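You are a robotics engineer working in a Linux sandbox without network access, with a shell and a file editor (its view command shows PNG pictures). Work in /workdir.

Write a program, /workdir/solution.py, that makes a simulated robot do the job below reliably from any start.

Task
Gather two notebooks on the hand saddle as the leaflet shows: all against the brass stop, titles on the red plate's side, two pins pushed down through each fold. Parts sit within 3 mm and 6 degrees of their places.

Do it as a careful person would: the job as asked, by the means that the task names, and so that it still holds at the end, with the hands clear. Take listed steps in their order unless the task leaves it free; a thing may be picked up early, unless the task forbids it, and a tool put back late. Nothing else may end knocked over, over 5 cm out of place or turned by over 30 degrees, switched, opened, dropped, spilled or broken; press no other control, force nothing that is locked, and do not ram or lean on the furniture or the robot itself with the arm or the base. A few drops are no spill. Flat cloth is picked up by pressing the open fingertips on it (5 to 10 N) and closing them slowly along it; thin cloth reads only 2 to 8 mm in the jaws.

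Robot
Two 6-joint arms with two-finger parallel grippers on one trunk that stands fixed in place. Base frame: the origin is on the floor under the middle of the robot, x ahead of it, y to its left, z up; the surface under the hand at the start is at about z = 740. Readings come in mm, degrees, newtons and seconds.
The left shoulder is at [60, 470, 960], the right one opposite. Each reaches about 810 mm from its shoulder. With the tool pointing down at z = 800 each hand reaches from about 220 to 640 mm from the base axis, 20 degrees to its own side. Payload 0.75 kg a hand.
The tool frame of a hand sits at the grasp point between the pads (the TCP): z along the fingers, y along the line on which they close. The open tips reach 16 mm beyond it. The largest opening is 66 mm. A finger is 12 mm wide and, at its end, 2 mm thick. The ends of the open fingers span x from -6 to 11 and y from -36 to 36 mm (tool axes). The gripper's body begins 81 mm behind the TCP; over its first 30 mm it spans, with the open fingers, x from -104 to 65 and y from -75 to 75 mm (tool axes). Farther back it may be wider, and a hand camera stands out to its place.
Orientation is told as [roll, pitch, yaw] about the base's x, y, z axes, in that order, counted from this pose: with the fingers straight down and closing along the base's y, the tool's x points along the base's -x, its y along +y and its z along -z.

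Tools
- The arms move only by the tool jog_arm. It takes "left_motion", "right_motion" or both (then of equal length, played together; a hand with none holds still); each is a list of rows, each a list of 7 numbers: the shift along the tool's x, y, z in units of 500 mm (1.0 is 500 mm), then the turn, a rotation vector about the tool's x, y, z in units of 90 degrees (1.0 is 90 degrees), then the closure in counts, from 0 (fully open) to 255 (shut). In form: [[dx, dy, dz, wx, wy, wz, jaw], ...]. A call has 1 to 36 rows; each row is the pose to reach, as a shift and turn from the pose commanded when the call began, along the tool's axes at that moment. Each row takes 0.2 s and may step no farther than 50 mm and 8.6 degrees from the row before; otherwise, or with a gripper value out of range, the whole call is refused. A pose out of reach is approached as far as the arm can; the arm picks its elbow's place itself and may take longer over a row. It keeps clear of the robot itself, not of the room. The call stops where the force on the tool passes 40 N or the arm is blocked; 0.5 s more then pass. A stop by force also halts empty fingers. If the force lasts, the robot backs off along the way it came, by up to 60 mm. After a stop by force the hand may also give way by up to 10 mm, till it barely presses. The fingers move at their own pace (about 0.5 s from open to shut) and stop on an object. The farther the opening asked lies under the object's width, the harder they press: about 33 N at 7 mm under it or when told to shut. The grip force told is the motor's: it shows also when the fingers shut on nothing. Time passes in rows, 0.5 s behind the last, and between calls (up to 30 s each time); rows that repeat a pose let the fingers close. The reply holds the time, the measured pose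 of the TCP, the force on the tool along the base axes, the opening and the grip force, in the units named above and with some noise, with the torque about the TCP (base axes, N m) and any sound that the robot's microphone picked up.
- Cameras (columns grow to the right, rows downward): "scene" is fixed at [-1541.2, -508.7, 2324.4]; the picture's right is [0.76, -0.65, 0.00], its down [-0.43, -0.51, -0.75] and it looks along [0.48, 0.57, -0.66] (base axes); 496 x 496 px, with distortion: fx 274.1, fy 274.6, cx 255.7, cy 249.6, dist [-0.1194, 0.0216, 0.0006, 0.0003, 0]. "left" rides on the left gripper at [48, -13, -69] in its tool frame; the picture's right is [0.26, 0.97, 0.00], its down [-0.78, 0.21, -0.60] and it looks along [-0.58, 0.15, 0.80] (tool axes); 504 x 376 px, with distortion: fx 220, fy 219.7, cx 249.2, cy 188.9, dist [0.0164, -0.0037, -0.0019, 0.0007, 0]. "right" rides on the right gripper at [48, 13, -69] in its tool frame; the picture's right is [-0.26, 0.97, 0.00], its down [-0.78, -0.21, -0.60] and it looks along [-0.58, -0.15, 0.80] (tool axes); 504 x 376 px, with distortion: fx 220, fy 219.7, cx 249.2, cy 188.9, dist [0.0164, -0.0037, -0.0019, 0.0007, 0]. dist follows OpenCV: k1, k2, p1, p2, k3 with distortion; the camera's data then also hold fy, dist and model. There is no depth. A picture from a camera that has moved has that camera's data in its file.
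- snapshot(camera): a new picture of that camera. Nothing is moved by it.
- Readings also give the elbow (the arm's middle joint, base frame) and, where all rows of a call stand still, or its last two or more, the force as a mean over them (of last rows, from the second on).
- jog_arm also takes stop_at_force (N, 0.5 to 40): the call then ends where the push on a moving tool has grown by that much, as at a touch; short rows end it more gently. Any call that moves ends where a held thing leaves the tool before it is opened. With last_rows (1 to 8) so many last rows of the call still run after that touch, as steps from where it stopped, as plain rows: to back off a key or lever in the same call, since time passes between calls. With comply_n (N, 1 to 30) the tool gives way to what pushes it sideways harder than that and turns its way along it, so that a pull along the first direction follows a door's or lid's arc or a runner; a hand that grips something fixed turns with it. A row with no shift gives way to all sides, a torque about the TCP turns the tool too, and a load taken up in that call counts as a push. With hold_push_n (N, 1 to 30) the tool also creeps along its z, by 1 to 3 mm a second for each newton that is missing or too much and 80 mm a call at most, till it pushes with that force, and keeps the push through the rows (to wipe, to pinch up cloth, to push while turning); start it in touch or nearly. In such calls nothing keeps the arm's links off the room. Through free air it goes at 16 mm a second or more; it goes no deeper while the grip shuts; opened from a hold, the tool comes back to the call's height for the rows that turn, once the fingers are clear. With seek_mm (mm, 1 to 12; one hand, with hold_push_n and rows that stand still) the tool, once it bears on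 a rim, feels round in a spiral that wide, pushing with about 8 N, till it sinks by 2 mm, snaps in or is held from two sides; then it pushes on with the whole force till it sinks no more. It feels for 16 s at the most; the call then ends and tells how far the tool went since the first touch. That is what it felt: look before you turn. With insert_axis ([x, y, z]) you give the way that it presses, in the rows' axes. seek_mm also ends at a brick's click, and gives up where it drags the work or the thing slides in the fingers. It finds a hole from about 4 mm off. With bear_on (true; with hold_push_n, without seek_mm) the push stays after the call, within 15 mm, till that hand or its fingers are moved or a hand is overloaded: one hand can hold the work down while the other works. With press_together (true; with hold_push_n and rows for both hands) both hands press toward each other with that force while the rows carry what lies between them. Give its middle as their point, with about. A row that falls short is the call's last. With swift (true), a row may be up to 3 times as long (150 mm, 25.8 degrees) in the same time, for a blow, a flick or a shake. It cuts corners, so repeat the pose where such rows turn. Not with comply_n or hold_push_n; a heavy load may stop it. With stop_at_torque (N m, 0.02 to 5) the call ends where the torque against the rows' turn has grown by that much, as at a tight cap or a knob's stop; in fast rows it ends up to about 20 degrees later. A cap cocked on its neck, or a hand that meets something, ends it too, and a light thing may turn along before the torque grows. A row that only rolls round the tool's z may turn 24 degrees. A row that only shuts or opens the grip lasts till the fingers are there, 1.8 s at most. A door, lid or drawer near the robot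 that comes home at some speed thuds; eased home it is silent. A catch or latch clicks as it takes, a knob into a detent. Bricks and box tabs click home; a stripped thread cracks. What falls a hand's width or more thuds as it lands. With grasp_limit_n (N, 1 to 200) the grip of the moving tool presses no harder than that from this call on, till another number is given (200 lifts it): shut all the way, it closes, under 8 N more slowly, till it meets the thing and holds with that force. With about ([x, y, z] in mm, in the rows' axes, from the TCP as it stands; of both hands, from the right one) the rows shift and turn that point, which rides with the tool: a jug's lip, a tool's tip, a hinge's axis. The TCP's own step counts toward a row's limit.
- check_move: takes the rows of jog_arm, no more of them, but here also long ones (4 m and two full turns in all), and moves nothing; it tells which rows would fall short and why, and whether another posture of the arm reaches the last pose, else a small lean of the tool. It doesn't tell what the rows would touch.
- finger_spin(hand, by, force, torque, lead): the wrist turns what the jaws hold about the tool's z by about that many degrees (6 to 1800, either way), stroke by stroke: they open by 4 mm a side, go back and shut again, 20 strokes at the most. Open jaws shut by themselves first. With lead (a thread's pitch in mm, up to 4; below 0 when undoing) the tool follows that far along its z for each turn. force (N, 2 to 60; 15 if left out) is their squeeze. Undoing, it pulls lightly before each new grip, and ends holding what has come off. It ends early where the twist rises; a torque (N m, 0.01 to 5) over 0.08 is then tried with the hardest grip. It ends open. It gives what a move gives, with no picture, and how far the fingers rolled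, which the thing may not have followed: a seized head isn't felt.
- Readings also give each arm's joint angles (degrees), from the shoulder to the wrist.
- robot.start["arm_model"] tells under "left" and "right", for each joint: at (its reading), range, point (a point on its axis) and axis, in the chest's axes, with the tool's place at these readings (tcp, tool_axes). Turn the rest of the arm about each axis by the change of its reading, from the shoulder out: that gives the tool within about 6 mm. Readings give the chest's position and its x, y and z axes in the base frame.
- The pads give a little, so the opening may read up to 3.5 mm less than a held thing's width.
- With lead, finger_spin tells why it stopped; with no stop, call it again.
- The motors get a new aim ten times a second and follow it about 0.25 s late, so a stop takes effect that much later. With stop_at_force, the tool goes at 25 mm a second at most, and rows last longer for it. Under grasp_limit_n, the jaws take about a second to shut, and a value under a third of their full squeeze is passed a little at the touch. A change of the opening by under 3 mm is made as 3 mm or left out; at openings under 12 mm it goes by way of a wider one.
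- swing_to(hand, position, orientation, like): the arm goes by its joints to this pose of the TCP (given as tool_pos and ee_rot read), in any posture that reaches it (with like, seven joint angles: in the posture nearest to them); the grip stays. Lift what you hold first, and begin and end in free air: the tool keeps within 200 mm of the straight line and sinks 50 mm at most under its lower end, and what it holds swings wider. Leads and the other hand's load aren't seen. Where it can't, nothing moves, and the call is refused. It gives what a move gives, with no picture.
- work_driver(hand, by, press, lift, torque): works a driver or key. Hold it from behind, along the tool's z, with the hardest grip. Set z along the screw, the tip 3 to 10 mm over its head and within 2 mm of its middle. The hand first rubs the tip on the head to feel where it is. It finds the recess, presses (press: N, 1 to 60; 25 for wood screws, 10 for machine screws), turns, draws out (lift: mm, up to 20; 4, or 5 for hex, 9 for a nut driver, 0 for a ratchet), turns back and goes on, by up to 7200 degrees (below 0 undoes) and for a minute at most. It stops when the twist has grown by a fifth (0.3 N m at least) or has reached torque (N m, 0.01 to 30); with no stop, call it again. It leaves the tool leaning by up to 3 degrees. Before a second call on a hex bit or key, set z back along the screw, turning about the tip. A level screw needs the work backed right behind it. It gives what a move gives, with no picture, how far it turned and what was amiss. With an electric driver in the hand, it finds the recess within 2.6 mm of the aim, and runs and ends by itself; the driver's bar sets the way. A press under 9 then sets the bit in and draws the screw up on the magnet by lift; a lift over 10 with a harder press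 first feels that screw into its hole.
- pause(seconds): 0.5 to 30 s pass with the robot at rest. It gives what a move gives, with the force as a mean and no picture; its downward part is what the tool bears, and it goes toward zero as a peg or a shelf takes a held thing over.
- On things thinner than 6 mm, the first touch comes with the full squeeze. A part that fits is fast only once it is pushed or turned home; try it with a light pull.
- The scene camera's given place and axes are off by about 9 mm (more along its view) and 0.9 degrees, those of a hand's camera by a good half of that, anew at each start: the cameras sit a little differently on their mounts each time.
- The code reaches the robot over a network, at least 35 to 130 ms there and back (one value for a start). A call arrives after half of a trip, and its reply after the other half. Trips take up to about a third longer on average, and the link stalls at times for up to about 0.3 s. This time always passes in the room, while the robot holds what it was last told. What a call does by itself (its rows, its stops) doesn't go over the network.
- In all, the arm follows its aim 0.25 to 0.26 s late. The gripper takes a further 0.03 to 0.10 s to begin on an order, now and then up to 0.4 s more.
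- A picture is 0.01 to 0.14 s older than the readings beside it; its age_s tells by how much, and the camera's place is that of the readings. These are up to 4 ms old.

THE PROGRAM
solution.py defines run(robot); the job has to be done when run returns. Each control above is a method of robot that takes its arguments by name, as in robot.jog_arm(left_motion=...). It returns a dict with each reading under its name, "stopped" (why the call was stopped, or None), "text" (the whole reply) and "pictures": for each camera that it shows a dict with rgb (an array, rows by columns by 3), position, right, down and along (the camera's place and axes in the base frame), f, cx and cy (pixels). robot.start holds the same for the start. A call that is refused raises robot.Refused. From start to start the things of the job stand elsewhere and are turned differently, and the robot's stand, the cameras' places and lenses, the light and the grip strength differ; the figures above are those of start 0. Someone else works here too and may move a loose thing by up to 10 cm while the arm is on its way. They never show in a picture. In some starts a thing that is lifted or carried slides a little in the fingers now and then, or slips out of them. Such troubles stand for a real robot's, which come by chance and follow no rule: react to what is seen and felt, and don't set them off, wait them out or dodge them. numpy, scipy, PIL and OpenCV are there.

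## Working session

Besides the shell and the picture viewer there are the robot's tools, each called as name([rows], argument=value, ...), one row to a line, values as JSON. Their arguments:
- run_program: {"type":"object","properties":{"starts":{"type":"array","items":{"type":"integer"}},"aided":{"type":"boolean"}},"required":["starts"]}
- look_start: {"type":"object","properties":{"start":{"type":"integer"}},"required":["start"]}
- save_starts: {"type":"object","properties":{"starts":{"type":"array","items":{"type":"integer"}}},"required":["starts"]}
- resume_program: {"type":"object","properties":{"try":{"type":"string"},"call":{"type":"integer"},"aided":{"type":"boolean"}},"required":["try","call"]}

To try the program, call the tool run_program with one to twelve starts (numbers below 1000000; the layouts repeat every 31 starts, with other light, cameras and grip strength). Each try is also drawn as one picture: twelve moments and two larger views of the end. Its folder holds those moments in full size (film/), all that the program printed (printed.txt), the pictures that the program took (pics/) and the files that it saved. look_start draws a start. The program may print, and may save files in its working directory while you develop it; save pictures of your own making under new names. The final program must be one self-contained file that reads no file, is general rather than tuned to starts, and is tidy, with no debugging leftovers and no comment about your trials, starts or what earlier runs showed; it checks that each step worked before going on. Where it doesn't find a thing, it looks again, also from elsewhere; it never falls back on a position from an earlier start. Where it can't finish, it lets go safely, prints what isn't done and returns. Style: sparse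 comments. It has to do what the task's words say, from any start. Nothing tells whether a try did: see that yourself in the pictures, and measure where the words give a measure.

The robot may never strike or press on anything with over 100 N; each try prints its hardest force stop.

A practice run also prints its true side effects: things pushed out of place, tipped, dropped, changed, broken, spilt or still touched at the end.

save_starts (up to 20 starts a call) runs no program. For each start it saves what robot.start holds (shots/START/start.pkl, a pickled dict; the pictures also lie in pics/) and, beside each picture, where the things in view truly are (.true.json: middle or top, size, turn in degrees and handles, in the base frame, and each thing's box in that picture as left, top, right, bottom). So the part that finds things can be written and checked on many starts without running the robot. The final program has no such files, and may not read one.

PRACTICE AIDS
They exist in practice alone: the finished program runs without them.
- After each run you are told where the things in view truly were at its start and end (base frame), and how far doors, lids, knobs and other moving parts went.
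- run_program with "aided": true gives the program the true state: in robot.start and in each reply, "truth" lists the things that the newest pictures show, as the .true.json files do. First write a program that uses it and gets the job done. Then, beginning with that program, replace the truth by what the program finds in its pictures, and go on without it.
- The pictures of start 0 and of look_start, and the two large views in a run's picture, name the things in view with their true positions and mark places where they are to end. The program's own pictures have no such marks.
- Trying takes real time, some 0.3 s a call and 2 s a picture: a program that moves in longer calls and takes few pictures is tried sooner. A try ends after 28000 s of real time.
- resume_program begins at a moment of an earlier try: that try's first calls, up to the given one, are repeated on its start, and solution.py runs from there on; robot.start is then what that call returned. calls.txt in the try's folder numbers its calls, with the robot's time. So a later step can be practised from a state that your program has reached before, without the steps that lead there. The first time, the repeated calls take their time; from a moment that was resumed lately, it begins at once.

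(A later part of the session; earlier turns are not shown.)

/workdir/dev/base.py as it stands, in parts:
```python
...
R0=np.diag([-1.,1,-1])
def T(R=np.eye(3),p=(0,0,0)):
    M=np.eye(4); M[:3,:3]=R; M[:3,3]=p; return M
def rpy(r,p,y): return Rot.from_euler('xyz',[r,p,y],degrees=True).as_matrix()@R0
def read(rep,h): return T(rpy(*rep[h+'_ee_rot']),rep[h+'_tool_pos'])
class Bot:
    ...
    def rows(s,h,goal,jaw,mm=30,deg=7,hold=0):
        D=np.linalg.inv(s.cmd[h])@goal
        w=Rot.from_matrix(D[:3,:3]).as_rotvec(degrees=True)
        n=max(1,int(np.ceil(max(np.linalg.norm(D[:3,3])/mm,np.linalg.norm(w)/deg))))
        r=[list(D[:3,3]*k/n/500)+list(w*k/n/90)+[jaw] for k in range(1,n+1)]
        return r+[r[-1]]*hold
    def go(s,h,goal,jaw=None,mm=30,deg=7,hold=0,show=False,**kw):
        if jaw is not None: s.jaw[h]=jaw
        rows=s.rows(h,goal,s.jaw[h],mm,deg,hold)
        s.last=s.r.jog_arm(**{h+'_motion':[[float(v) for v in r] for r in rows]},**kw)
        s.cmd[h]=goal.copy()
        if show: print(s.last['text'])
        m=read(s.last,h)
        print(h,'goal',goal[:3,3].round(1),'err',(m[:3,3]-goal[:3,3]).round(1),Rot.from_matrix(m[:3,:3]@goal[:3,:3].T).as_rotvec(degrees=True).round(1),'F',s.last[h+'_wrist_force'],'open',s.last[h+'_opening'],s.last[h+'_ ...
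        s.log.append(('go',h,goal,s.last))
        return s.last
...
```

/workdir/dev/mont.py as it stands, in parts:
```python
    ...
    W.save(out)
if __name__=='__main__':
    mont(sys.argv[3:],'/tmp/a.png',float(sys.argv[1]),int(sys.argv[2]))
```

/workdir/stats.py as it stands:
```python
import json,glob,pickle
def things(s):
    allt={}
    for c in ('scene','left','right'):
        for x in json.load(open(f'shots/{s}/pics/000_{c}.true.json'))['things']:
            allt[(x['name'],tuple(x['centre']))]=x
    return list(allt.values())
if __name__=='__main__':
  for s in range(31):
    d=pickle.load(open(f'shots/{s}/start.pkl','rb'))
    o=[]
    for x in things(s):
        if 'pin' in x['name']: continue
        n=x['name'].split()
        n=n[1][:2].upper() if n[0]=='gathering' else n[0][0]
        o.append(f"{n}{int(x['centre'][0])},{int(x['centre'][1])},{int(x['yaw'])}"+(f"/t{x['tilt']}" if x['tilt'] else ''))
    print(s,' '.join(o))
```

View /tmp/a.png

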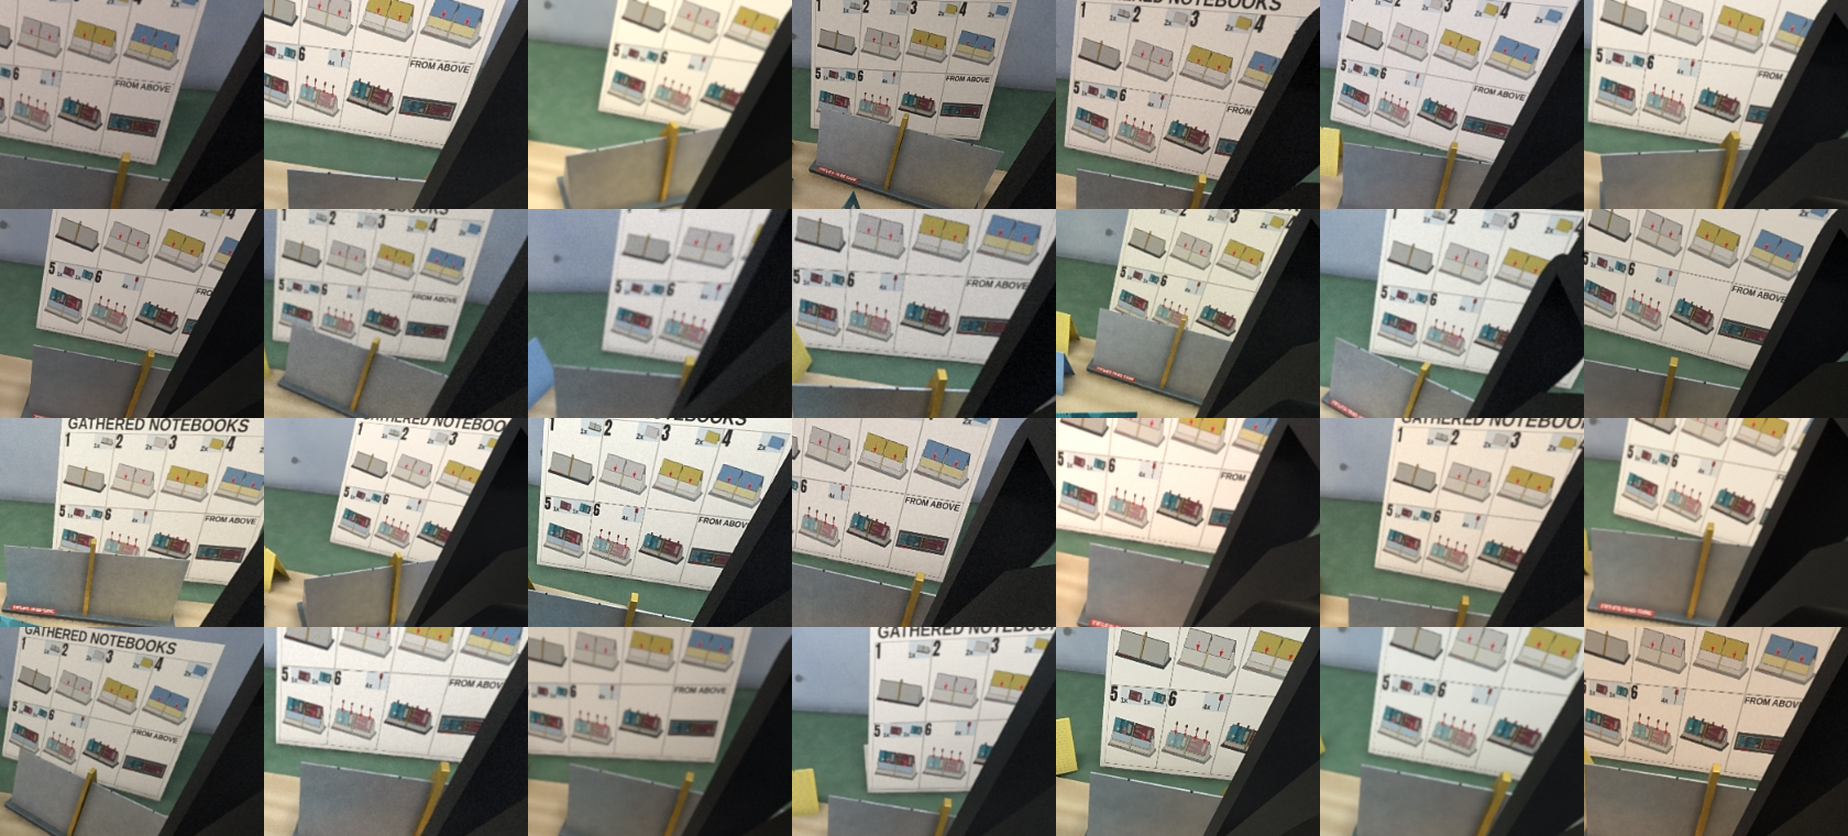

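View /workdir/runs/004_start0/film.png

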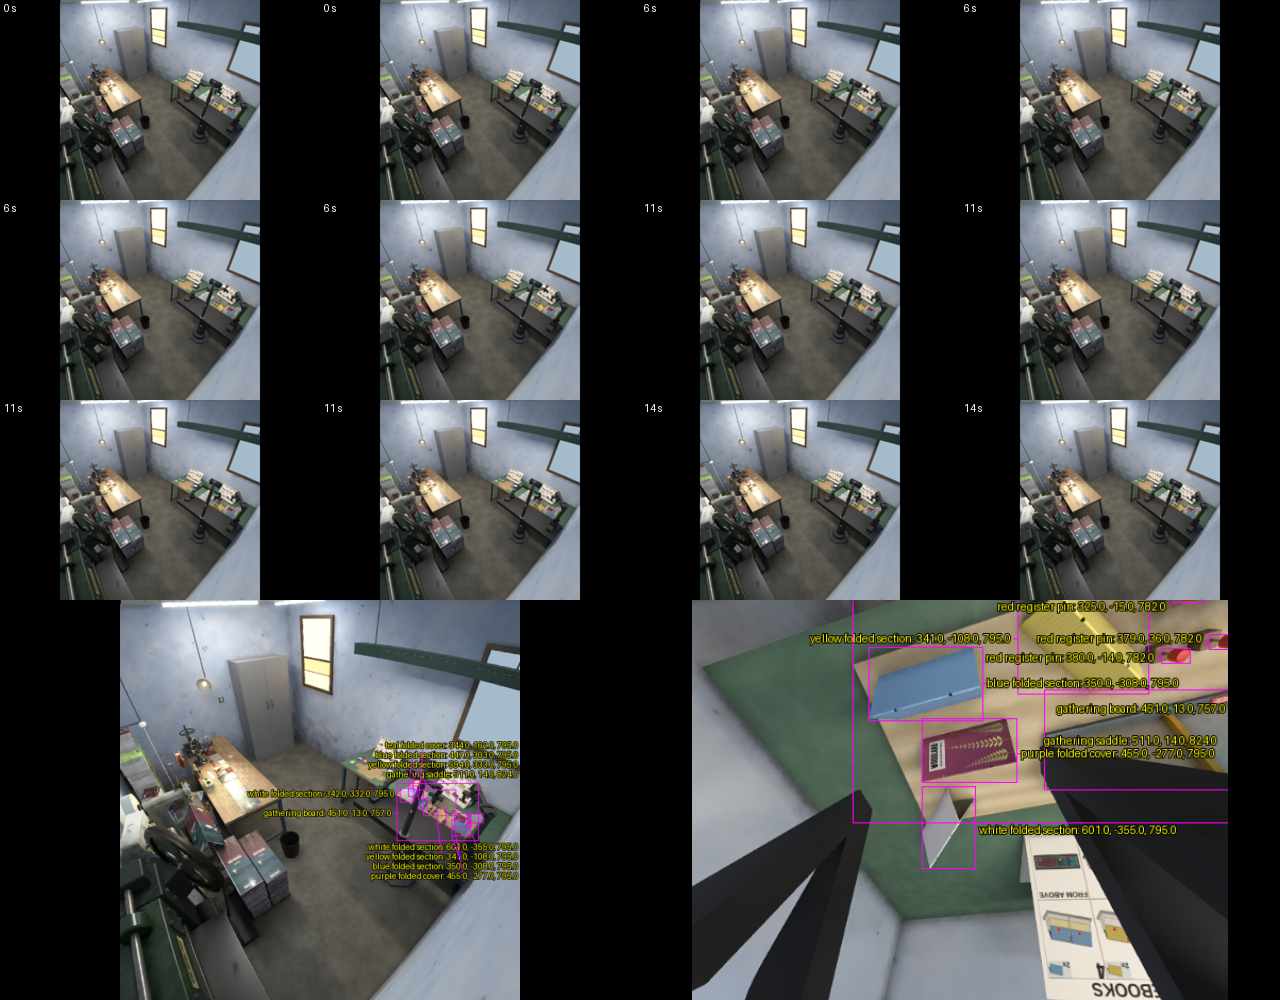

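```bash
cd /workdir; cat > dev/k1.py <<'E'
import pickle,sys,numpy as np
sys.path.insert(0,'.');sys.path.insert(0,'dev')
from base import *
from stats import things
np.set_printoptions(suppress=True,precision=2,linewidth=160)
def zero(m):
    # undo the joints
    P=[np.array(p,float) for p in m['point']]; A=[np.array(a,float) for a in m['axis']]
    tcp=np.array(m['tcp']); ax=np.array(m['tool_axes']).T
    for j in range(7):
        if j==2: continue
        R=Rot.from_rotvec(-np.radians(m['at'][j])*A[j]/np.linalg.norm(A[j])).as_matrix()
        for k in range(j+1,7): P[k]=P[j]+R@(P[k]-P[j]); A[k]=R@A[k]
        tcp=P[j]+R@(tcp-P[j]); ax=R@ax
    return np.array(P),np.array(A),tcp,ax
for s in (0,1,14):
    d=pickle.load(open(f'shots/{s}/start.pkl','rb'))
    for h in ('left','right'):
        P,A,t,ax=zero(d['arm_model'][h]); print(s,h,P[[3,4,5,6]].ravel(),t,ax.ravel()); 
print(A)
for s in range(31):
    sd=[x for x in things(s) if 'saddle' in x['name']][0]
    c=np.array(sd['centre'][:2]); u=np.array([np.cos(np.radians(sd['yaw'])),np.sin(np.radians(sd['yaw']))])
    if u[1]<0:u=-u
    n=np.array([u[1],-u[0]])
    o=f'{s:2d} {c} {sd["yaw"]:5.0f} '
    for half in (1,-1):
        for arm in (1,-1):
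            best=None
            for b in range(0,70,2):
                for a in range(0,36,5):
                    z=np.array([*(np.sin(np.radians(a))*np.cos(np.radians(b))*u*arm-np.sin(np.radians(b))*n),np.cos(np.radians(a))*np.cos(np.radians(b))])
                    w=np.array([*(c+u*(half*75+arm*20)),890])+200*z
                    if np.linalg.norm(w-[60,470*arm,960])<592: best=(b,a);break
                if best:break
            o+=f' half{half:+d} arm{arm:+d}: {str(best):9s}'
    print(o)
E
python3 dev/k1.py
```

```text
0 left [119.55 469.97 299.97 119.54 470.03 499.95 119.55 470.01 600.03 119.59 469.96 704.74] [119.45 469.99 799.75] [ 1.  0. -0. -0.  1. -0.  0. -0.  1.]
0 right [ 119.54 -469.97  300.04  119.6  -470.04  500.05  119.59 -470.    600.12  119.65 -469.98  704.82] [ 119.52 -469.96  799.83] [ 1. -0. -0.  0.  1. -0.  0.  0.  1.]
1 left [119.51 469.99 299.98 119.49 469.98 499.99 119.49 470.02 600.03 119.49 469.99 704.84] [119.42 470.   799.75] [ 1.  0. -0. -0.  1. -0.  0. -0.  1.]
1 right [ 119.53 -469.98  300.    119.59 -469.99  500.04  119.56 -469.98  600.02  119.57 -469.97  704.73] [ 119.51 -469.97  799.73] [ 1. -0. -0.  0.  1. -0.  0.  0.  1.]
14 left [119.58 470.03 300.04 119.64 469.99 499.99 119.62 469.98 599.97 119.64 470.   704.68] [119.52 469.94 799.69] [ 1.  0. -0. -0.  1.  0.  0. -0.  1.]
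14 right [ 119.54 -470.04  300.04  119.54 -470.    500.07  119.64 -469.96  600.    119.61 -469.95  704.71] [ 119.48 -469.95  799.72] [ 1. -0. -0.  0.  1. -0.  0.  0.  1.]
[[ 0.  0.  1.]
 [ 0.  1.  0.]
 [ 0.  0.  0.]
 [ 0.  1.  0.]
 [-0.  0.  1.]
 [ 0.  1. -0.]
 [ 0. -0.  1.]]
 0 [511.  14.]   -89  half+1 arm+1: (0, 0)    half+1 arm-1: (16, 35)  half-1 arm+1: (8, 35)   half-1 arm-1: (0, 10)  
 1 [541.   4.]   105  half+1 arm+1: (0, 5)    half+1 arm-1: (22, 35)  half-1 arm+1: (26, 35)  half-1 arm-1: (6, 35)  
 2 [522.  53.]   -85  half+1 arm+1: (0, 0)    half+1 arm-1: (38, 35)  half-1 arm+1: (0, 35)   half-1 arm-1: (0, 30)  
 3 [505. -41.]   -92  half+1 arm+1: (0, 20)   half+1 arm-1: (0, 35)   half-1 arm+1: (24, 35)  half-1 arm-1: (0, 0)   
 4 [497. -80.]   -85  half+1 arm+1: (0, 20)   half+1 arm-1: (0, 20)   half-1 arm+1: None      half-1 arm-1: (0, 0)   
 5 [578.  67.]   118  half+1 arm+1: (0, 0)    half+1 arm-1: (54, 35)  half-1 arm+1: (16, 35)  half-1 arm-1: (38, 35) 
 6 [599.  48.]  -102  half+1 arm+1: (12, 30)  half+1 arm-1: None      half-1 arm+1: (26, 35)  half-1 arm-1: (2, 35)  
 7 [509.  23.]   -92  half+1 arm+1: (0, 0)    half+1 arm-1: (18, 35)  half-1 arm+1: (4, 35)   half-1 arm-1: (0, 10)  
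 8 [560.  42.]   -90  half+1 arm+1: (0, 15)   half+1 arm-1: None      half-1 arm+1: (14, 35)  half-1 arm-1: (0, 35)  
 9 [538. -16.]   -70  half+1 arm+1: (0, 10)   half+1 arm-1: (18, 35)  half-1 arm+1: None      half-1 arm-1: (8, 30)  
10 [549.   0.]   -91  half+1 arm+1: (0, 20)   half+1 arm-1: (24, 35)  half-1 arm+1: (24, 35)  half-1 arm-1: (0, 20)  
11 [559.  39.]    72  half+1 arm+1: (8, 30)   half+1 arm-1: None      half-1 arm+1: (18, 35)  half-1 arm-1: (0, 20)  
12 [511.  60.]   -89  half+1 arm+1: (0, 0)    half+1 arm-1: (44, 35)  half-1 arm+1: (0, 30)   half-1 arm-1: (0, 25)  
13 [490.  19.]   100  half+1 arm+1: (0, 0)    half+1 arm-1: (12, 35)  half-1 arm+1: (0, 35)   half-1 arm-1: (0, 15)  
14 [646. 137.]   -96  half+1 arm+1: (12, 30)  half+1 arm-1: None      half-1 arm+1: (22, 35)  half-1 arm-1: None     
15 [543.  41.]  -109  half+1 arm+1: (4, 35)   half+1 arm-1: None      half-1 arm+1: (14, 35)  half-1 arm-1: (0, 15)  
16 [500.   7.]   -92  half+1 arm+1: (0, 0)    half+1 arm-1: (10, 35)  half-1 arm+1: (6, 35)   half-1 arm-1: (0, 5)   
17 [596.  67.]   -87  half+1 arm+1: (0, 20)   half+1 arm-1: None      half-1 arm+1: (20, 35)  half-1 arm-1: (20, 35) 
18 [568.  19.]   118  half+1 arm+1: (0, 5)    half+1 arm-1: (34, 35)  half-1 arm+1: None      half-1 arm-1: (28, 25) 
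19 [487.  82.]    94  half+1 arm+1: (0, 0)    half+1 arm-1: (48, 35)  half-1 arm+1: (0, 20)   half-1 arm-1: (0, 25)  
20 [501.   8.]   -92  half+1 arm+1: (0, 0)    half+1 arm-1: (10, 35)  half-1 arm+1: (6, 35)   half-1 arm-1: (0, 5)   
21 [527. -24.]   -93  half+1 arm+1: (0, 20)   half+1 arm-1: (8, 35)   half-1 arm+1: (26, 35)  half-1 arm-1: (0, 5)   
22 [511.  68.]   -89  half+1 arm+1: (0, 0)    half+1 arm-1: None      half-1 arm+1: (0, 30)   half-1 arm-1: (0, 25)  
23 [567.  68.]   -86  half+1 arm+1: (0, 5)    half+1 arm-1: None      half-1 arm+1: (10, 35)  half-1 arm-1: (12, 35) 
24 [545.  62.]    66  half+1 arm+1: (8, 25)   half+1 arm-1: None      half-1 arm+1: (12, 30)  half-1 arm-1: (0, 20)  
25 [509.  48.]   -88  half+1 arm+1: (0, 0)    half+1 arm-1: (30, 35)  half-1 arm+1: (0, 35)   half-1 arm-1: (0, 20)  
26 [547. -29.]    80  half+1 arm+1: (6, 35)   half+1 arm-1: (14, 35)  half-1 arm+1: (32, 35)  half-1 arm-1: (0, 5)   
27 [518.  49.]   -94  half+1 arm+1: (0, 0)    half+1 arm-1: None      half-1 arm+1: (2, 35)   half-1 arm-1: (0, 20)  
28 [501. -20.]   -90  half+1 arm+1: (0, 10)   half+1 arm-1: (2, 35)   half-1 arm+1: (14, 35)  half-1 arm-1: (0, 0)   
29 [519.  15.]   -88  half+1 arm+1: (0, 5)    half+1 arm-1: (20, 35)  half-1 arm+1: (10, 35)  half-1 arm-1: (0, 15)  
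30 [522.  12.]   -91  half+1 arm+1: (0, 10)   half+1 arm-1: (20, 35)  half-1 arm+1: (12, 35)  half-1 arm-1: (0, 15)  
```

```bash
cd /workdir; cat >> dev/base.py <<'E'
def rx(a): c,s=np.cos(a),np.sin(a); return np.array([[1,0,0],[0,c,-s],[0,s,c]])
def ry(a): c,s=np.cos(a),np.sin(a); return np.array([[c,0,s],[0,1,0],[-s,0,c]])
def rz(a): c,s=np.cos(a),np.sin(a); return np.array([[c,-s,0],[s,c,0],[0,0,1]])
SG={'left':-1,'right':1}
def fk(h,q):
    g=SG[h]; a=np.radians(q)
    R=rz(g*a[0])@ry(a[1]); p=np.array([60,-470*g,960.])+R@[59.55,0,300]
    R=R@ry(a[2]); p=p+R@[0,0,300]
    R=R@rz(g*a[3])@ry(a[4])@rz(g*a[5])
    return T(R,p+R@[0,0,199.75])
def ik(h,M):
    g=SG[h]; w=M[:3,3]-M[:3,2]*199.75-[60,-470*g,960]
    a0=np.arctan2(w[1],w[0]); r=np.hypot(w[0],w[1]); d=np.linalg.norm(w); L=np.hypot(59.55,300); o=np.arctan2(59.55,300)
    e=np.arccos(np.clip((d*d-L*L-9e4)/(2*L*300),-1,1))
    a1=np.arctan2(r,w[2])-np.arctan2(300*np.sin(e),L+300*np.cos(e))-o; a2=e+o
    W=(rz(a0)@ry(a1+a2)).T@M[:3,:3]
    return np.degrees([g*a0,a1,a2,g*np.arctan2(W[1,2],W[0,2]),np.arccos(W[2,2]),g*np.arctan2(W[2,1],-W[2,0])])
def torpy(R): return [float(v) for v in Rot.from_matrix(R@R0).as_euler('xyz',degrees=True)]
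E
cat > dev/e2.py <<'E'
def run(robot):
    b=Bot(robot); out=[]
    for h,M in (('left',T(rpy(0,0,-90)@ry(np.radians(-25)),(510,80,980))),('right',T(rpy(0,0,90),(380,-200,950)))):
        r=robot.swing_to(hand=h,position=[float(v) for v in M[:3,3]],orientation=torpy(M[:3,:3])); b.cmd[h]=M
        q0=ik(h,M); print(q0.round(1),r[h+'_joint angles'],r['time'])
        seq=list(np.arange(0,2.6,.2))+list(np.arange(2.4,-2.6,-.2))+list(np.arange(-2.4,0,.1))+[0,0,0]
        for d in seq:
            G=fk(h,q0+d)
            r=robot.jog_arm(**{h+'_motion':[[float(v) for v in x] for x in b.rows(h,G,0)]}); b.cmd[h]=G
            out.append((h,d,ik(h,read(r,h))-q0,r['time']))
    pickle.dump(out,open('fr.pkl','wb'))
E
cat dev/base.py dev/e2.py > solution.py
```

```text
(no output)
```

run_program(starts=[1])

```text
start 1: the program ran to its end; ended at 106 s after 132 calls; force stops 0; side effects: none; picture: runs/005_start1/film.png
truly, at the start (base frame, mm): gathering saddle middle [541.0, 4.0, 824.0], turned 105.0 degrees; white folded section middle [312.0, 288.0, 795.0], turned -80.0 degrees; white folded section middle [603.0, -272.0, 788.0], turned 71.0 degrees; yellow folded section middle [286.0, -140.0, 788.0], turned -92.0 degrees; yellow folded section middle [613.0, 280.0, 788.0], turned 70.0 degrees; blue folded section middle [441.0, 286.0, 795.0], turned -90.0 degrees; blue folded section middle [323.0, -347.0, 795.0], turned -54.0 degrees; teal folded cover middle [344.0, 112.0, 795.0], turned 9.0 degrees; purple folded cover middle [441.0, -312.0, 795.0], turned 88.0 degrees; red register pin middle [314.0, 21.0, 782.0], turned -90.0 degrees; red register pin middle [314.0, -29.0, 782.0], turned -90.0 degrees; red register pin middle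 [369.0, 21.0, 782.0], turned -90.0 degrees; red register pin middle [369.0, -29.0, 782.0], turned -90.0 degrees; gathering board middle [440.0, -4.0, 757.0], turned -90.0 degrees
truly, at the end (base frame, mm): gathering saddle middle [541.0, 4.0, 824.0], turned 105.0 degrees; white folded section middle [312.0, 288.0, 795.0], turned -80.0 degrees; white folded section middle [603.0, -272.0, 788.0], turned 71.0 degrees; yellow folded section middle [286.0, -140.0, 788.0], turned -92.0 degrees; yellow folded section middle [613.0, 280.0, 788.0], turned 70.0 degrees; blue folded section middle [441.0, 286.0, 795.0], turned -90.0 degrees; blue folded section middle [323.0, -347.0, 795.0], turned -54.0 degrees; teal folded cover middle [344.0, 112.0, 795.0], turned 9.0 degrees; purple folded cover middle [441.0, -312.0, 795.0], turned 88.0 degrees; red register pin middle [314.0, 21.0, 782.0], turned -90.0 degrees; red register pin middle [314.0, -29.0, 782.0], turned -90.0 degrees; red register pin middle [369.0, 21.0, 782.0], turned -90.0 degrees; red register pin middle [369.0, -29.0, 782.0], turned -90.0 degrees; gathering board middle [440.0, -4.0, 757.0], turned -90.0 degrees; gathering leaflet middle [794.0, -48.0, 873.0], turned -84.0 degrees
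[ 34.2  41.8  44.9  20.8  79.3 -57.2] [34.3, 42.3, 0.0, 45.7, 20.4, 79.9, -56.8] 2.2
[ 40.2  14.2  92.5   0.   73.3 -49.8] [40.0, 14.5, 0.0, 92.6, 0.1, 73.4, -49.6] 54.3
```

```bash
cd /workdir; python3 -c "import matplotlib; print(matplotlib.__version__)"; python3 - <<'E'
import pickle,numpy as np
np.set_printoptions(suppress=True,precision=2,linewidth=160,floatmode='fixed',sign=' ')
o=pickle.load(open('runs/005_start1/fr.pkl','rb'))
for i,(h,d,e,t) in enumerate(o[:65]):
    if i<24 or i>=34 and i<54: print(f'{d:5.2f}',e,'|',o[i+65][2])
E
```

```text
 0.00 [ 0.06  0.52  0.66 -0.34  0.45  0.36] | [-0.18  0.24  0.13  0.11  0.07  0.19]
 0.20 [ 0.09  0.61  0.67 -0.28  0.08  0.33] | [ 0.09  0.46  0.19  0.09  0.07  0.17]
 0.40 [ 0.35  0.92  0.56 -0.16  0.22  0.39] | [ 0.22  0.85  0.31  0.34  0.15  0.23]
 0.60 [ 0.47  1.06  0.94  0.16  0.49  0.64] | [ 0.35  0.83  0.89  0.59  0.17  0.29]
 0.80 [ 0.76  1.31  1.14  0.41  0.74  0.71] | [ 0.62  0.90  1.23  0.77  0.41  0.41]
 1.00 [ 0.91  1.39  1.21  0.63  0.86  1.03] | [ 0.84  1.15  1.25  1.03  0.72  0.56]
 1.20 [ 0.93  1.57  1.62  0.88  0.93  1.18] | [ 0.99  1.43  1.42  1.25  0.76  1.15]
 1.40 [ 1.11  1.88  1.66  1.24  1.25  1.16] | [ 1.19  1.64  1.55  1.46  0.92  1.30]
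 1.60 [ 1.51  1.89  2.84  1.19  1.07  1.53] | [ 1.32  1.67  1.91  1.66  1.04  1.38]
 1.80 [ 1.59  2.02  2.65  1.61  1.37  1.63] | [ 1.73  1.94  2.00  1.66  1.38  1.82]
 2.00 [ 1.94  2.06  2.83  1.62  1.46  1.70] | [ 1.79  2.15  2.19  1.86  1.63  1.84]
 2.20 [ 2.10  2.36  3.08  1.95  1.74  2.18] | [ 1.97  2.21  2.44  2.13  1.90  1.87]
 2.40 [ 2.19  2.66  2.99  1.98  2.01  2.40] | [ 2.04  2.31  2.77  2.41  1.89  1.85]
 2.40 [ 2.22  2.63  3.09  1.98  1.93  2.41] | [ 2.04  2.30  2.82  2.41  1.84  1.85]
 2.20 [ 2.20  2.78  2.93  2.10  2.12  2.38] | [ 2.05  2.43  2.74  2.19  2.00  1.96]
 2.00 [ 2.19  2.75  2.68  1.94  2.03  2.39] | [ 2.05  2.44  2.74  2.03  1.98  1.90]
 1.80 [ 2.05  2.66  2.52  1.53  1.96  2.25] | [ 1.94  2.42  2.74  1.95  1.80  1.80]
 1.60 [ 1.86  2.73  2.41  1.48  1.52  1.78] | [ 1.77  2.39  2.65  1.80  1.63  1.67]
 1.40 [ 1.60  2.66  1.95  1.41  1.51  1.53] | [ 1.52  2.40  2.57  1.65  1.27  1.44]
 1.20 [ 1.30  2.64  1.80  1.40  1.42  1.11] | [ 1.35  2.40  2.13  1.44  1.22  1.32]
 1.00 [ 1.19  2.74  1.64  1.02  0.94  1.10] | [ 1.26  2.39  1.90  1.15  1.16  1.32]
 0.80 [ 0.99  2.74  1.53  0.72  1.02  0.94] | [ 1.09  2.37  1.69  0.88  0.95  1.32]
 0.60 [ 0.83  2.40  1.75  0.61  0.33  0.54] | [ 0.85  2.37  1.52  0.78  0.63  0.68]
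 0.40 [ 0.57  2.39  1.59  0.58  0.28  0.54] | [ 0.72  2.32  1.01  0.59  0.54  0.50]
-1.80 [-1.65  0.38 -1.14 -1.60 -1.49 -1.84] | [-1.62 -0.02 -0.97 -1.94 -1.37 -1.65]
-2.00 [-1.94  0.31 -1.40 -1.78 -1.64 -1.77] | [-1.69 -0.41 -0.99 -1.96 -1.97 -1.80]
-2.20 [-2.04  0.06 -1.92 -2.18 -2.01 -2.24] | [-1.94 -0.42 -1.59 -2.15 -1.96 -2.09]
-2.40 [-2.13  0.08 -2.41 -2.68 -1.79 -2.18] | [-2.15 -0.73 -1.61 -2.31 -2.01 -2.26]
-2.40 [-2.13  0.03 -2.39 -2.74 -1.84 -2.16] | [-2.17 -0.80 -1.70 -2.42 -2.16 -2.23]
-2.30 [-2.16  0.09 -2.62 -2.50 -1.88 -2.24] | [-2.19 -0.79 -1.74 -2.40 -2.26 -2.25]
-2.20 [-2.14  0.01 -2.48 -2.50 -1.94 -2.24] | [-2.19 -0.80 -1.77 -2.40 -2.23 -2.25]
-2.10 [-2.16  0.02 -2.43 -2.44 -1.90 -2.29] | [-2.20 -0.85 -1.71 -2.25 -2.21 -2.31]
-2.00 [-2.16 -0.02 -2.37 -2.17 -1.67 -2.26] | [-2.14 -0.88 -1.69 -2.24 -2.21 -2.34]
-1.90 [-2.01 -0.20 -1.95 -2.15 -1.41 -1.95] | [-2.10 -0.97 -1.60 -1.92 -2.08 -2.00]
-1.80 [-1.91 -0.11 -1.44 -2.18 -1.85 -1.87] | [-2.07 -0.95 -1.53 -1.94 -2.02 -1.97]
-1.70 [-1.73 -0.09 -1.40 -2.00 -1.56 -1.49] | [-1.81 -0.94 -1.29 -1.92 -2.05 -1.71]
-1.60 [-1.65 -0.11 -0.93 -1.96 -1.95 -1.48] | [-1.62 -0.97 -1.22 -1.88 -1.87 -1.54]
-1.50 [-1.65 -0.09 -1.20 -1.71 -1.46 -1.35] | [-1.65 -1.00 -1.20 -1.56 -1.47 -1.58]
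-1.40 [-1.58 -0.06 -1.33 -1.64 -1.04 -1.37] | [-1.67 -0.95 -1.14 -1.51 -1.35 -1.62]
-1.30 [-1.33 -0.10 -1.29 -1.65 -1.05 -1.15] | [-1.55 -0.93 -0.94 -1.47 -1.35 -1.51]
-1.20 [-1.30  0.00 -1.44 -1.53 -0.78 -1.04] | [-1.42 -0.95 -0.77 -1.20 -1.33 -1.35]
-1.10 [-1.22 -0.03 -0.79 -1.54 -1.24 -0.99] | [-1.29 -0.87 -0.88 -1.14 -1.21 -1.34]
-1.00 [-1.09 -0.01 -0.81 -1.41 -1.00 -0.72] | [-1.04 -0.89 -0.72 -1.17 -1.21 -1.08]
-0.90 [-1.07 -0.05 -0.51 -1.15 -1.06 -0.83] | [-0.93 -0.88 -0.41 -1.00 -1.15 -0.93]Traceback (most recent call last):
  File "<string>", line 1, in <module>
    import matplotlib; print(matplotlib.__version__)
    ^^^^^^^^^^^^^^^^^
ModuleNotFoundError: No module named 'matplotlib'
```

```bash
cd /workdir; cat > dev/e2.py <<'E'
np.set_printoptions(suppress=True,precision=1,linewidth=160,floatmode='fixed',sign=' ')
def run(robot):
    b=Bot(robot); out=[]
    h='left'; M=T(rpy(0,0,-90)@ry(np.radians(-30)),(510,80,980))
    r=robot.swing_to(hand=h,position=[float(v) for v in M[:3,3]],orientation=torpy(M[:3,:3])); b.cmd[h]=M
    def rec(tag,r):
        m=read(r,h); out.append((tag,m[:3,3]-M[:3,3],Rot.from_matrix(m[:3,:3]@M[:3,:3].T).as_rotvec(degrees=True),r[h+'_joint angles'],r[h+'_wrist_force']))
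    def go(d,hold=0):
        G=M.copy(); G[:3,3]+=d
        r=robot.jog_arm(**{h+'_motion':[[float(v) for v in x] for x in b.rows(h,G,0,hold=hold)]}); b.cmd[h]=G; rec(str(d),r)
    rec('swing',r)
    for i in range(4): rec('pause',robot.pause(seconds=0.5))
    for i in range(4): go((0,0,0))
    for i in range(1,7): go((0,0,-2*i),2)
    for i in range(1,7): go((i*.5,0,-12),2)
    for i in range(1,7): go((3,i*.5,-12),2)
    for i in range(1,7): go((3-i*.5,3,-12),2)
    for i in range(2): rec('pause',robot.pause(seconds=2))
    pickle.dump(out,open('fr.pkl','wb'))
E
cat dev/base.py dev/e2.py > solution.py
```

```text
(no output)
```

resume_program(try="runs/005_start1", call=1)

```text
start 1: the program ran to its end; ended at 44 s after 35 calls; force stops 0; side effects: none; picture: runs/006_start1/film.png
truly, at the start (base frame, mm): gathering saddle middle [541.0, 4.0, 824.0], turned 105.0 degrees; white folded section middle [312.0, 288.0, 795.0], turned -80.0 degrees; white folded section middle [603.0, -272.0, 788.0], turned 71.0 degrees; yellow folded section middle [286.0, -140.0, 788.0], turned -92.0 degrees; yellow folded section middle [613.0, 280.0, 788.0], turned 70.0 degrees; blue folded section middle [441.0, 286.0, 795.0], turned -90.0 degrees; blue folded section middle [323.0, -347.0, 795.0], turned -54.0 degrees; teal folded cover middle [344.0, 112.0, 795.0], turned 9.0 degrees; purple folded cover middle [441.0, -312.0, 795.0], turned 88.0 degrees; red register pin middle [314.0, 21.0, 782.0], turned -90.0 degrees; red register pin middle [314.0, -29.0, 782.0], turned -90.0 degrees; red register pin middle [369.0, 21.0, 782.0], turned -90.0 degrees; red register pin middle [369.0, -29.0, 782.0], turned -90.0 degrees; gathering board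 middle [440.0, -4.0, 757.0], turned -90.0 degrees
truly, at the end (base frame, mm): gathering saddle middle [541.0, 4.0, 824.0], turned 105.0 degrees; white folded section middle [312.0, 288.0, 795.0], turned -80.0 degrees; white folded section middle [603.0, -272.0, 788.0], turned 71.0 degrees; yellow folded section middle [286.0, -140.0, 788.0], turned -92.0 degrees; yellow folded section middle [613.0, 280.0, 788.0], turned 70.0 degrees; blue folded section middle [441.0, 286.0, 795.0], turned -90.0 degrees; blue folded section middle [323.0, -347.0, 795.0], turned -54.0 degrees; teal folded cover middle [344.0, 112.0, 795.0], turned 9.0 degrees; purple folded cover middle [441.0, -312.0, 795.0], turned 88.0 degrees; red register pin middle [314.0, 21.0, 782.0], turned -90.0 degrees; red register pin middle [314.0, -29.0, 782.0], turned -90.0 degrees; red register pin middle [369.0, 21.0, 782.0], turned -90.0 degrees; red register pin middle [369.0, -29.0, 782.0], turned -90.0 degrees; gathering board middle [440.0, -4.0, 757.0], turned -90.0 degrees; gathering leaflet middle [794.0, -48.0, 873.0], turned -84.0 degrees
```

```bash
cd /workdir; python3 - <<'E'
import pickle,numpy as np,glob
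np.set_printoptions(suppress=True,precision=1,linewidth=160,floatmode='fixed',sign=' ')
o=pickle.load(open(sorted(glob.glob('runs/*/fr.pkl'))[-1],'rb'))
for x in o: print(f'{x[0]:16s}',x[1],x[2],np.array(x[3])[[0,1,3,4,5,6]],np.array(x[4]))
E
```

```text
swing            [ -0.3   1.1 -24.6] [ 1.8  1.9  0.0] [ 32.9  41.4  51.3  25.4  74.2 -60.9] [13.1 -8.5  0.8]
pause            [ -0.5   0.9 -24.4] [ 1.7  2.0 -0.0] [ 32.9  41.3  51.4  25.5  74.1 -60.9] [12.5 -8.3  1.2]
pause            [ -0.5   0.9 -24.2] [ 1.7  1.9  0.0] [ 32.9  41.3  51.5  25.5  74.1 -60.9] [12.2 -8.1  0.7]
pause            [ -0.6   0.8 -24.0] [ 1.7  1.9  0.0] [ 32.9  41.2  51.5  25.5  74.1 -60.9] [11.6 -7.8 -0.1]
pause            [ -0.6   0.8 -23.8] [ 1.7  1.9  0.0] [ 32.9  41.2  51.5  25.5  74.1 -60.9] [11.1 -7.3  0.4]
(0, 0, 0)        [ -0.6   0.8 -23.6] [ 1.7  1.9  0.0] [ 32.9  41.2  51.6  25.5  74.1 -60.9] [ 9.5 -7.0 -0.4]
(0, 0, 0)        [ -0.6   1.0 -23.4] [ 1.6  1.9  0.0] [ 32.9  41.2  51.6  25.5  74.1 -60.9] [11.1 -6.6  0.2]
(0, 0, 0)        [ -0.6   1.0 -23.3] [ 1.6  1.9  0.0] [ 32.9  41.1  51.6  25.5  74.1 -60.9] [ 9.3 -6.5  0.1]
(0, 0, 0)        [ -0.6   1.1 -23.1] [ 1.6  1.9  0.0] [ 32.9  41.1  51.6  25.5  74.0 -60.9] [ 8.8 -6.2 -0.6]
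(0, 0, -2)       [ -0.3   0.9 -22.9] [ 1.6  1.8  0.1] [ 32.9  41.1  51.6  25.5  73.9 -60.9] [10.4 -7.1  1.3]
(0, 0, -4)       [ -0.6   1.1 -26.1] [ 1.6  1.8 -0.0] [ 32.9  41.1  52.3  25.6  73.4 -61.2] [ 7.7 -5.7  0.0]
(0, 0, -6)       [ -0.5   0.9 -25.8] [ 1.5  1.7 -0.1] [ 32.9  41.0  52.3  25.6  73.3 -61.4] [ 8.4 -5.3  0.4]
(0, 0, -8)       [ -1.0   1.5 -29.8] [ 1.6  1.8 -0.0] [ 32.9  41.0  53.0  25.7  72.8 -61.6] [11.1 -7.9  0.5]
(0, 0, -10)      [ -0.7   1.2 -31.1] [ 1.5  1.8  0.0] [ 32.9  41.0  53.3  25.7  72.4 -61.7] [ 9.9 -7.8  1.6]
(0, 0, -12)      [ -1.8   1.8 -34.8] [ 1.6  1.8  0.1] [ 32.9  41.0  54.1  25.8  71.9 -62.0] [12.6 -7.3  0.5]
(0.5, 0, -12)    [ -1.8   1.8 -34.5] [ 1.6  1.8  0.1] [ 32.9  41.0  54.1  25.8  71.9 -62.0] [ 1.1 -0.8 -2.8]
(1.0, 0, -12)    [ -1.2   1.7 -33.5] [ 1.5  1.8  0.0] [ 32.9  40.9  54.0  25.8  71.9 -62.0] [-2.6  1.2 -2.9]
(1.5, 0, -12)    [ -1.0   1.7 -33.1] [ 1.5  1.8  0.0] [ 32.9  40.9  53.9  25.9  71.9 -62.0] [-3.8  1.1 -2.8]
(2.0, 0, -12)    [ -0.2   1.0 -29.8] [ 1.3  1.4 -0.1] [ 32.8  40.9  53.4  25.9  72.1 -62.0] [-3.2  2.5 -1.8]
(2.5, 0, -12)    [ -0.1   1.0 -29.5] [ 1.3  1.4 -0.1] [ 32.8  40.9  53.4  25.9  72.2 -62.0] [-3.4  1.8 -1.7]
(3.0, 0, -12)    [  0.0   1.0 -29.3] [ 1.2  1.4 -0.1] [ 32.8  40.9  53.3  25.9  72.2 -62.0] [-2.1  0.6 -1.1]
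(3, 0.5, -12)    [  0.3   1.2 -29.2] [ 1.2  1.3 -0.0] [ 32.8  40.9  53.3  25.9  72.2 -62.0] [-4.0  2.0 -1.7]
(3, 1.0, -12)    [  0.4   1.2 -29.0] [ 1.2  1.3 -0.0] [ 32.8  40.9  53.3  25.9  72.2 -62.0] [-4.9  2.8 -2.5]
(3, 1.5, -12)    [  1.1   1.9 -28.4] [ 1.2  1.3  0.1] [ 32.7  40.9  53.2  25.9  72.2 -62.0] [-0.9 -0.2 -1.2]
(3, 2.0, -12)    [  1.1   1.9 -28.3] [ 1.2  1.3  0.1] [ 32.7  40.9  53.2  25.9  72.2 -62.0] [-0.6  0.1 -1.4]
(3, 2.5, -12)    [  1.3   2.2 -28.2] [ 1.2  1.2  0.0] [ 32.6  40.9  53.2  25.9  72.2 -62.1] [ 4.7 -2.8  0.7]
(3, 3.0, -12)    [  1.1   2.4 -28.7] [ 1.2  1.3 -0.0] [ 32.6  40.8  53.3  25.9  72.2 -62.1] [ 7.6 -5.9  0.7]
(2.5, 3, -12)    [  0.4   3.0 -30.2] [ 1.4  1.5 -0.0] [ 32.6  40.8  53.6  25.9  72.2 -62.2] [ 8.6 -6.4  1.1]
(2.0, 3, -12)    [  0.4   3.1 -30.1] [ 1.4  1.5 -0.0] [ 32.6  40.8  53.6  25.9  72.2 -62.2] [ 8.2 -4.8  0.2]
(1.5, 3, -12)    [ -0.2   3.4 -31.8] [ 1.4  1.6  0.0] [ 32.6  40.8  53.9  25.9  72.1 -62.2] [11.0 -6.6  0.6]
(1.0, 3, -12)    [ -0.2   3.8 -32.3] [ 1.5  1.7  0.1] [ 32.6  40.8  54.1  25.9  72.0 -62.2] [10.1 -5.8  0.5]
(0.5, 3, -12)    [ -0.7   3.8 -33.8] [ 1.5  1.8  0.0] [ 32.6  40.7  54.4  25.9  71.9 -62.3] [10.1 -6.9  0.8]
(0.0, 3, -12)    [ -0.8   3.8 -33.7] [ 1.5  1.8  0.0] [ 32.6  40.7  54.4  25.9  71.8 -62.3] [ 9.9 -7.0  1.0]
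pause            [ -0.7   3.8 -33.4] [ 1.5  1.7  0.1] [ 32.6  40.7  54.5  26.0  71.8 -62.3] [ 8.9 -5.3  0.6]
pause            [ -0.8   3.8 -33.1] [ 1.4  1.7  0.1] [ 32.6  40.6  54.5  26.0  71.7 -62.3] [ 8.4 -4.8 -0.2]
```

```bash
cd /workdir; cat > dev/e3.py <<'E'
def pose(p,yaw,a=0,b=0): return T(rpy(0,0,yaw)@rx(np.radians(b))@ry(np.radians(-a)),p)
def run(robot):
    b=Bot(robot); out=[]
    def sw(h,M):
        try: r=robot.swing_to(hand=h,position=[float(v) for v in M[:3,3]],orientation=torpy(M[:3,:3]),like=[float(v) for v in np.insert(ik(h,M),2,0)])
        except robot.Refused as e: print('refused',h,M[:3,3],e); return False
        b.cmd[h]=M; b.last=r; return True
    def shot(h):
        r=robot.pause(seconds=0.5); s=robot.snapshot(camera=h)
        out.append(dict(h=h,rep={k:v for k,v in r.items() if k not in('truth','text')},pic=s['pictures'][h],truth=s.get('truth'),cmd=b.cmd[h].copy()))
    sd=[t for t in robot.start['truth'] if 'saddle' in t['name']][0]; c=np.array(sd['centre'])
    sw('right',pose((330,-400,1050),0))
    for h,g in (('left',1),('right',-1)):
        P=[pose((400,330*g,1060),0),pose((520,330*g,1040),0,-15),pose((330,200*g,1000),0,-15),pose((430,300*g,1020),-90*g,-15),pose((430,250*g,1020),90*g,-10),
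           pose((400,120*g,1000),-30*g,10),pose((c[0]-80,c[1]+60*g,990),-45*g,20),
           pose((c[0],c[1]+150*g,990),-90*g,0),pose((c[0],c[1]+130*g,950),-90*g,30),pose((c[0],c[1]+70*g,950),-90*g,35,-10*g),pose((c[0],c[1]+210*g,935),-90*g,25),
           pose((c[0]-60,c[1]+80*g,950),0,30),pose((350,30*g,900),-60*g,20)]
        for M in P:
            if np.linalg.norm(M[:3,3]-M[:3,2]*200-[60,470*g,960])>598: print('far',h,M[:3,3]); continue
            if sw(h,M): shot(h)
        sw(h,pose((330,300*g,1000),0,-15))
        for j in (0,100,180,255):
            b.go(h,b.cmd[h],jaw=j,hold=3); shot(h)
        b.go(h,b.cmd[h],jaw=0,hold=3)
        sw(h,pose((330,400*g,1050),0))
    pickle.dump(out,open('views.pkl','wb'))
E
sed -i "s/^        print(h,'goal'/        if show is not None: print(h,'goal'/; s/hold=0,show=False/hold=0,show=None/" dev/base.py
cat dev/base.py dev/e3.py > solution.py
```

```text
(no output)
```

run_program(starts=[0,1], aided=true)

```text
start 0: the program ran to its end; ended at 109 s after 106 calls; force stops 0; side effects: none; picture: runs/007_start0/film.png
truly, at the start (base frame, mm): gathering saddle middle [511.0, 14.0, 824.0], turned -89.0 degrees; white folded section middle [342.0, 332.0, 795.0], turned -89.0 degrees; white folded section middle [601.0, -355.0, 795.0], turned -39.0 degrees; yellow folded section middle [341.0, -108.0, 795.0], turned 42.0 degrees; yellow folded section middle [594.0, 333.0, 795.0], turned 75.0 degrees; blue folded section middle [447.0, 303.0, 795.0], turned -89.0 degrees; blue folded section middle [350.0, -308.0, 795.0], turned -89.0 degrees; teal folded cover middle [344.0, 162.0, 795.0], turned -89.0 degrees; purple folded cover middle [455.0, -277.0, 795.0], turned -89.0 degrees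; red register pin middle [324.0, 35.0, 782.0], turned -89.0 degrees; red register pin middle [325.0, -15.0, 782.0], turned -89.0 degrees; red register pin middle [379.0, 36.0, 782.0], turned -89.0 degrees; red register pin middle [380.0, -14.0, 782.0], turned -89.0 degrees; gathering board middle [451.0, 13.0, 757.0], turned -89.0 degrees
truly, at the end (base frame, mm): gathering saddle middle [511.0, 14.0, 824.0], turned -89.0 degrees; white folded section middle [342.0, 332.0, 795.0], turned -89.0 degrees; white folded section middle [601.0, -355.0, 795.0], turned -39.0 degrees; yellow folded section middle [341.0, -108.0, 795.0], turned 42.0 degrees; yellow folded section middle [594.0, 333.0, 795.0], turned 75.0 degrees; blue folded section middle [447.0, 303.0, 795.0], turned -89.0 degrees; blue folded section middle [350.0, -308.0, 795.0], turned -89.0 degrees; teal folded cover middle [344.0, 162.0, 795.0], turned -89.0 degrees; purple folded cover middle [455.0, -277.0, 795.0], turned -89.0 degrees; red register pin middle [324.0, 35.0, 782.0], turned -89.0 degrees; red register pin middle [379.0, 36.0, 782.0], turned -89.0 degrees; address label middle [519.0, 705.0, 816.0], turned -90.0 degrees
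far right [ 511. -136.  990.]

start 1: the program ran to its end; ended at 101 s after 103 calls; force stops 0; side effects: none; picture: runs/007_start1/film.png
truly, at the start (base frame, mm): gathering saddle middle [541.0, 4.0, 824.0], turned 105.0 degrees; white folded section middle [312.0, 288.0, 795.0], turned -80.0 degrees; white folded section middle [603.0, -272.0, 788.0], turned 71.0 degrees; yellow folded section middle [286.0, -140.0, 788.0], turned -92.0 degrees; yellow folded section middle [613.0, 280.0, 788.0], turned 70.0 degrees; blue folded section middle [441.0, 286.0, 795.0], turned -90.0 degrees; blue folded section middle [323.0, -347.0, 795.0], turned -54.0 degrees; teal folded cover middle [344.0, 112.0, 795.0], turned 9.0 degrees; purple folded cover middle [441.0, -312.0, 795.0], turned 88.0 degrees; red register pin middle [314.0, 21.0, 782.0], turned -90.0 degrees; red register pin middle [314.0, -29.0, 782.0], turned -90.0 degrees; red register pin middle [369.0, 21.0, 782.0], turned -90.0 degrees; red register pin middle [369.0, -29.0, 782.0], turned -90.0 degrees; gathering board middle [440.0, -4.0, 757.0], turned -90.0 degrees
truly, at the end (base frame, mm): gathering saddle middle [541.0, 4.0, 824.0], turned 105.0 degrees; white folded section middle [312.0, 288.0, 795.0], turned -80.0 degrees; white folded section middle [603.0, -272.0, 788.0], turned 71.0 degrees; yellow folded section middle [286.0, -140.0, 788.0], turned -92.0 degrees; yellow folded section middle [613.0, 280.0, 788.0], turned 70.0 degrees; blue folded section middle [441.0, 286.0, 795.0], turned -90.0 degrees; blue folded section middle [323.0, -347.0, 795.0], turned -54.0 degrees; teal folded cover middle [344.0, 112.0, 795.0], turned 9.0 degrees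; purple folded cover middle [441.0, -312.0, 795.0], turned 88.0 degrees; address label middle [519.0, 655.0, 816.0], turned -90.0 degrees; brown mailer right inner wall middle [404.0, 694.0, 741.0], turned to -0.0 degrees (shut 90.0, open 0.0); label feeder middle [572.0, 655.0, 777.0], turned -90.0 degrees
truly, parts that move: brown mailer right inner wall turns from 90 (shut) to 0 (open) degrees: -0 at the start, -0 to -0 on the way, -0 at the end
far left [541. 154. 990.]
far right [ 541. -146.  990.]
```

```bash
cd /workdir; cat > dev/ov0.py <<'E'
import pickle,sys,numpy as np,cv2
sys.path.insert(0,'.');sys.path.insert(0,'dev')
from base import *
def tile(ims,cols,out='/tmp/a.png'):
    h,w=ims[0].shape[:2]; W=np.zeros((h*((len(ims)+cols-1)//cols),w*cols,3),np.uint8)
    for i,m in enumerate(ims): W[i//cols*h:i//cols*h+h,i%cols*w:i%cols*w+w]=m
    cv2.imwrite(out,W[...,::-1])
if __name__=='__main__':
    V=pickle.load(open('runs/007_start0/views.pkl','rb'))
    ims=[]
    for i in (0,3,5,7,8,9,10,11,12,14,15,16):
        v=V[i]; im=np.ascontiguousarray(v['pic']['rgb'][::-1,::-1]); cv2.putText(im,str(i),(5,20),0,.6,(255,255,0),2); ims.append(im)
    tile(ims,3)
E
python3 dev/ov0.py
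```

```text
(no output)
```

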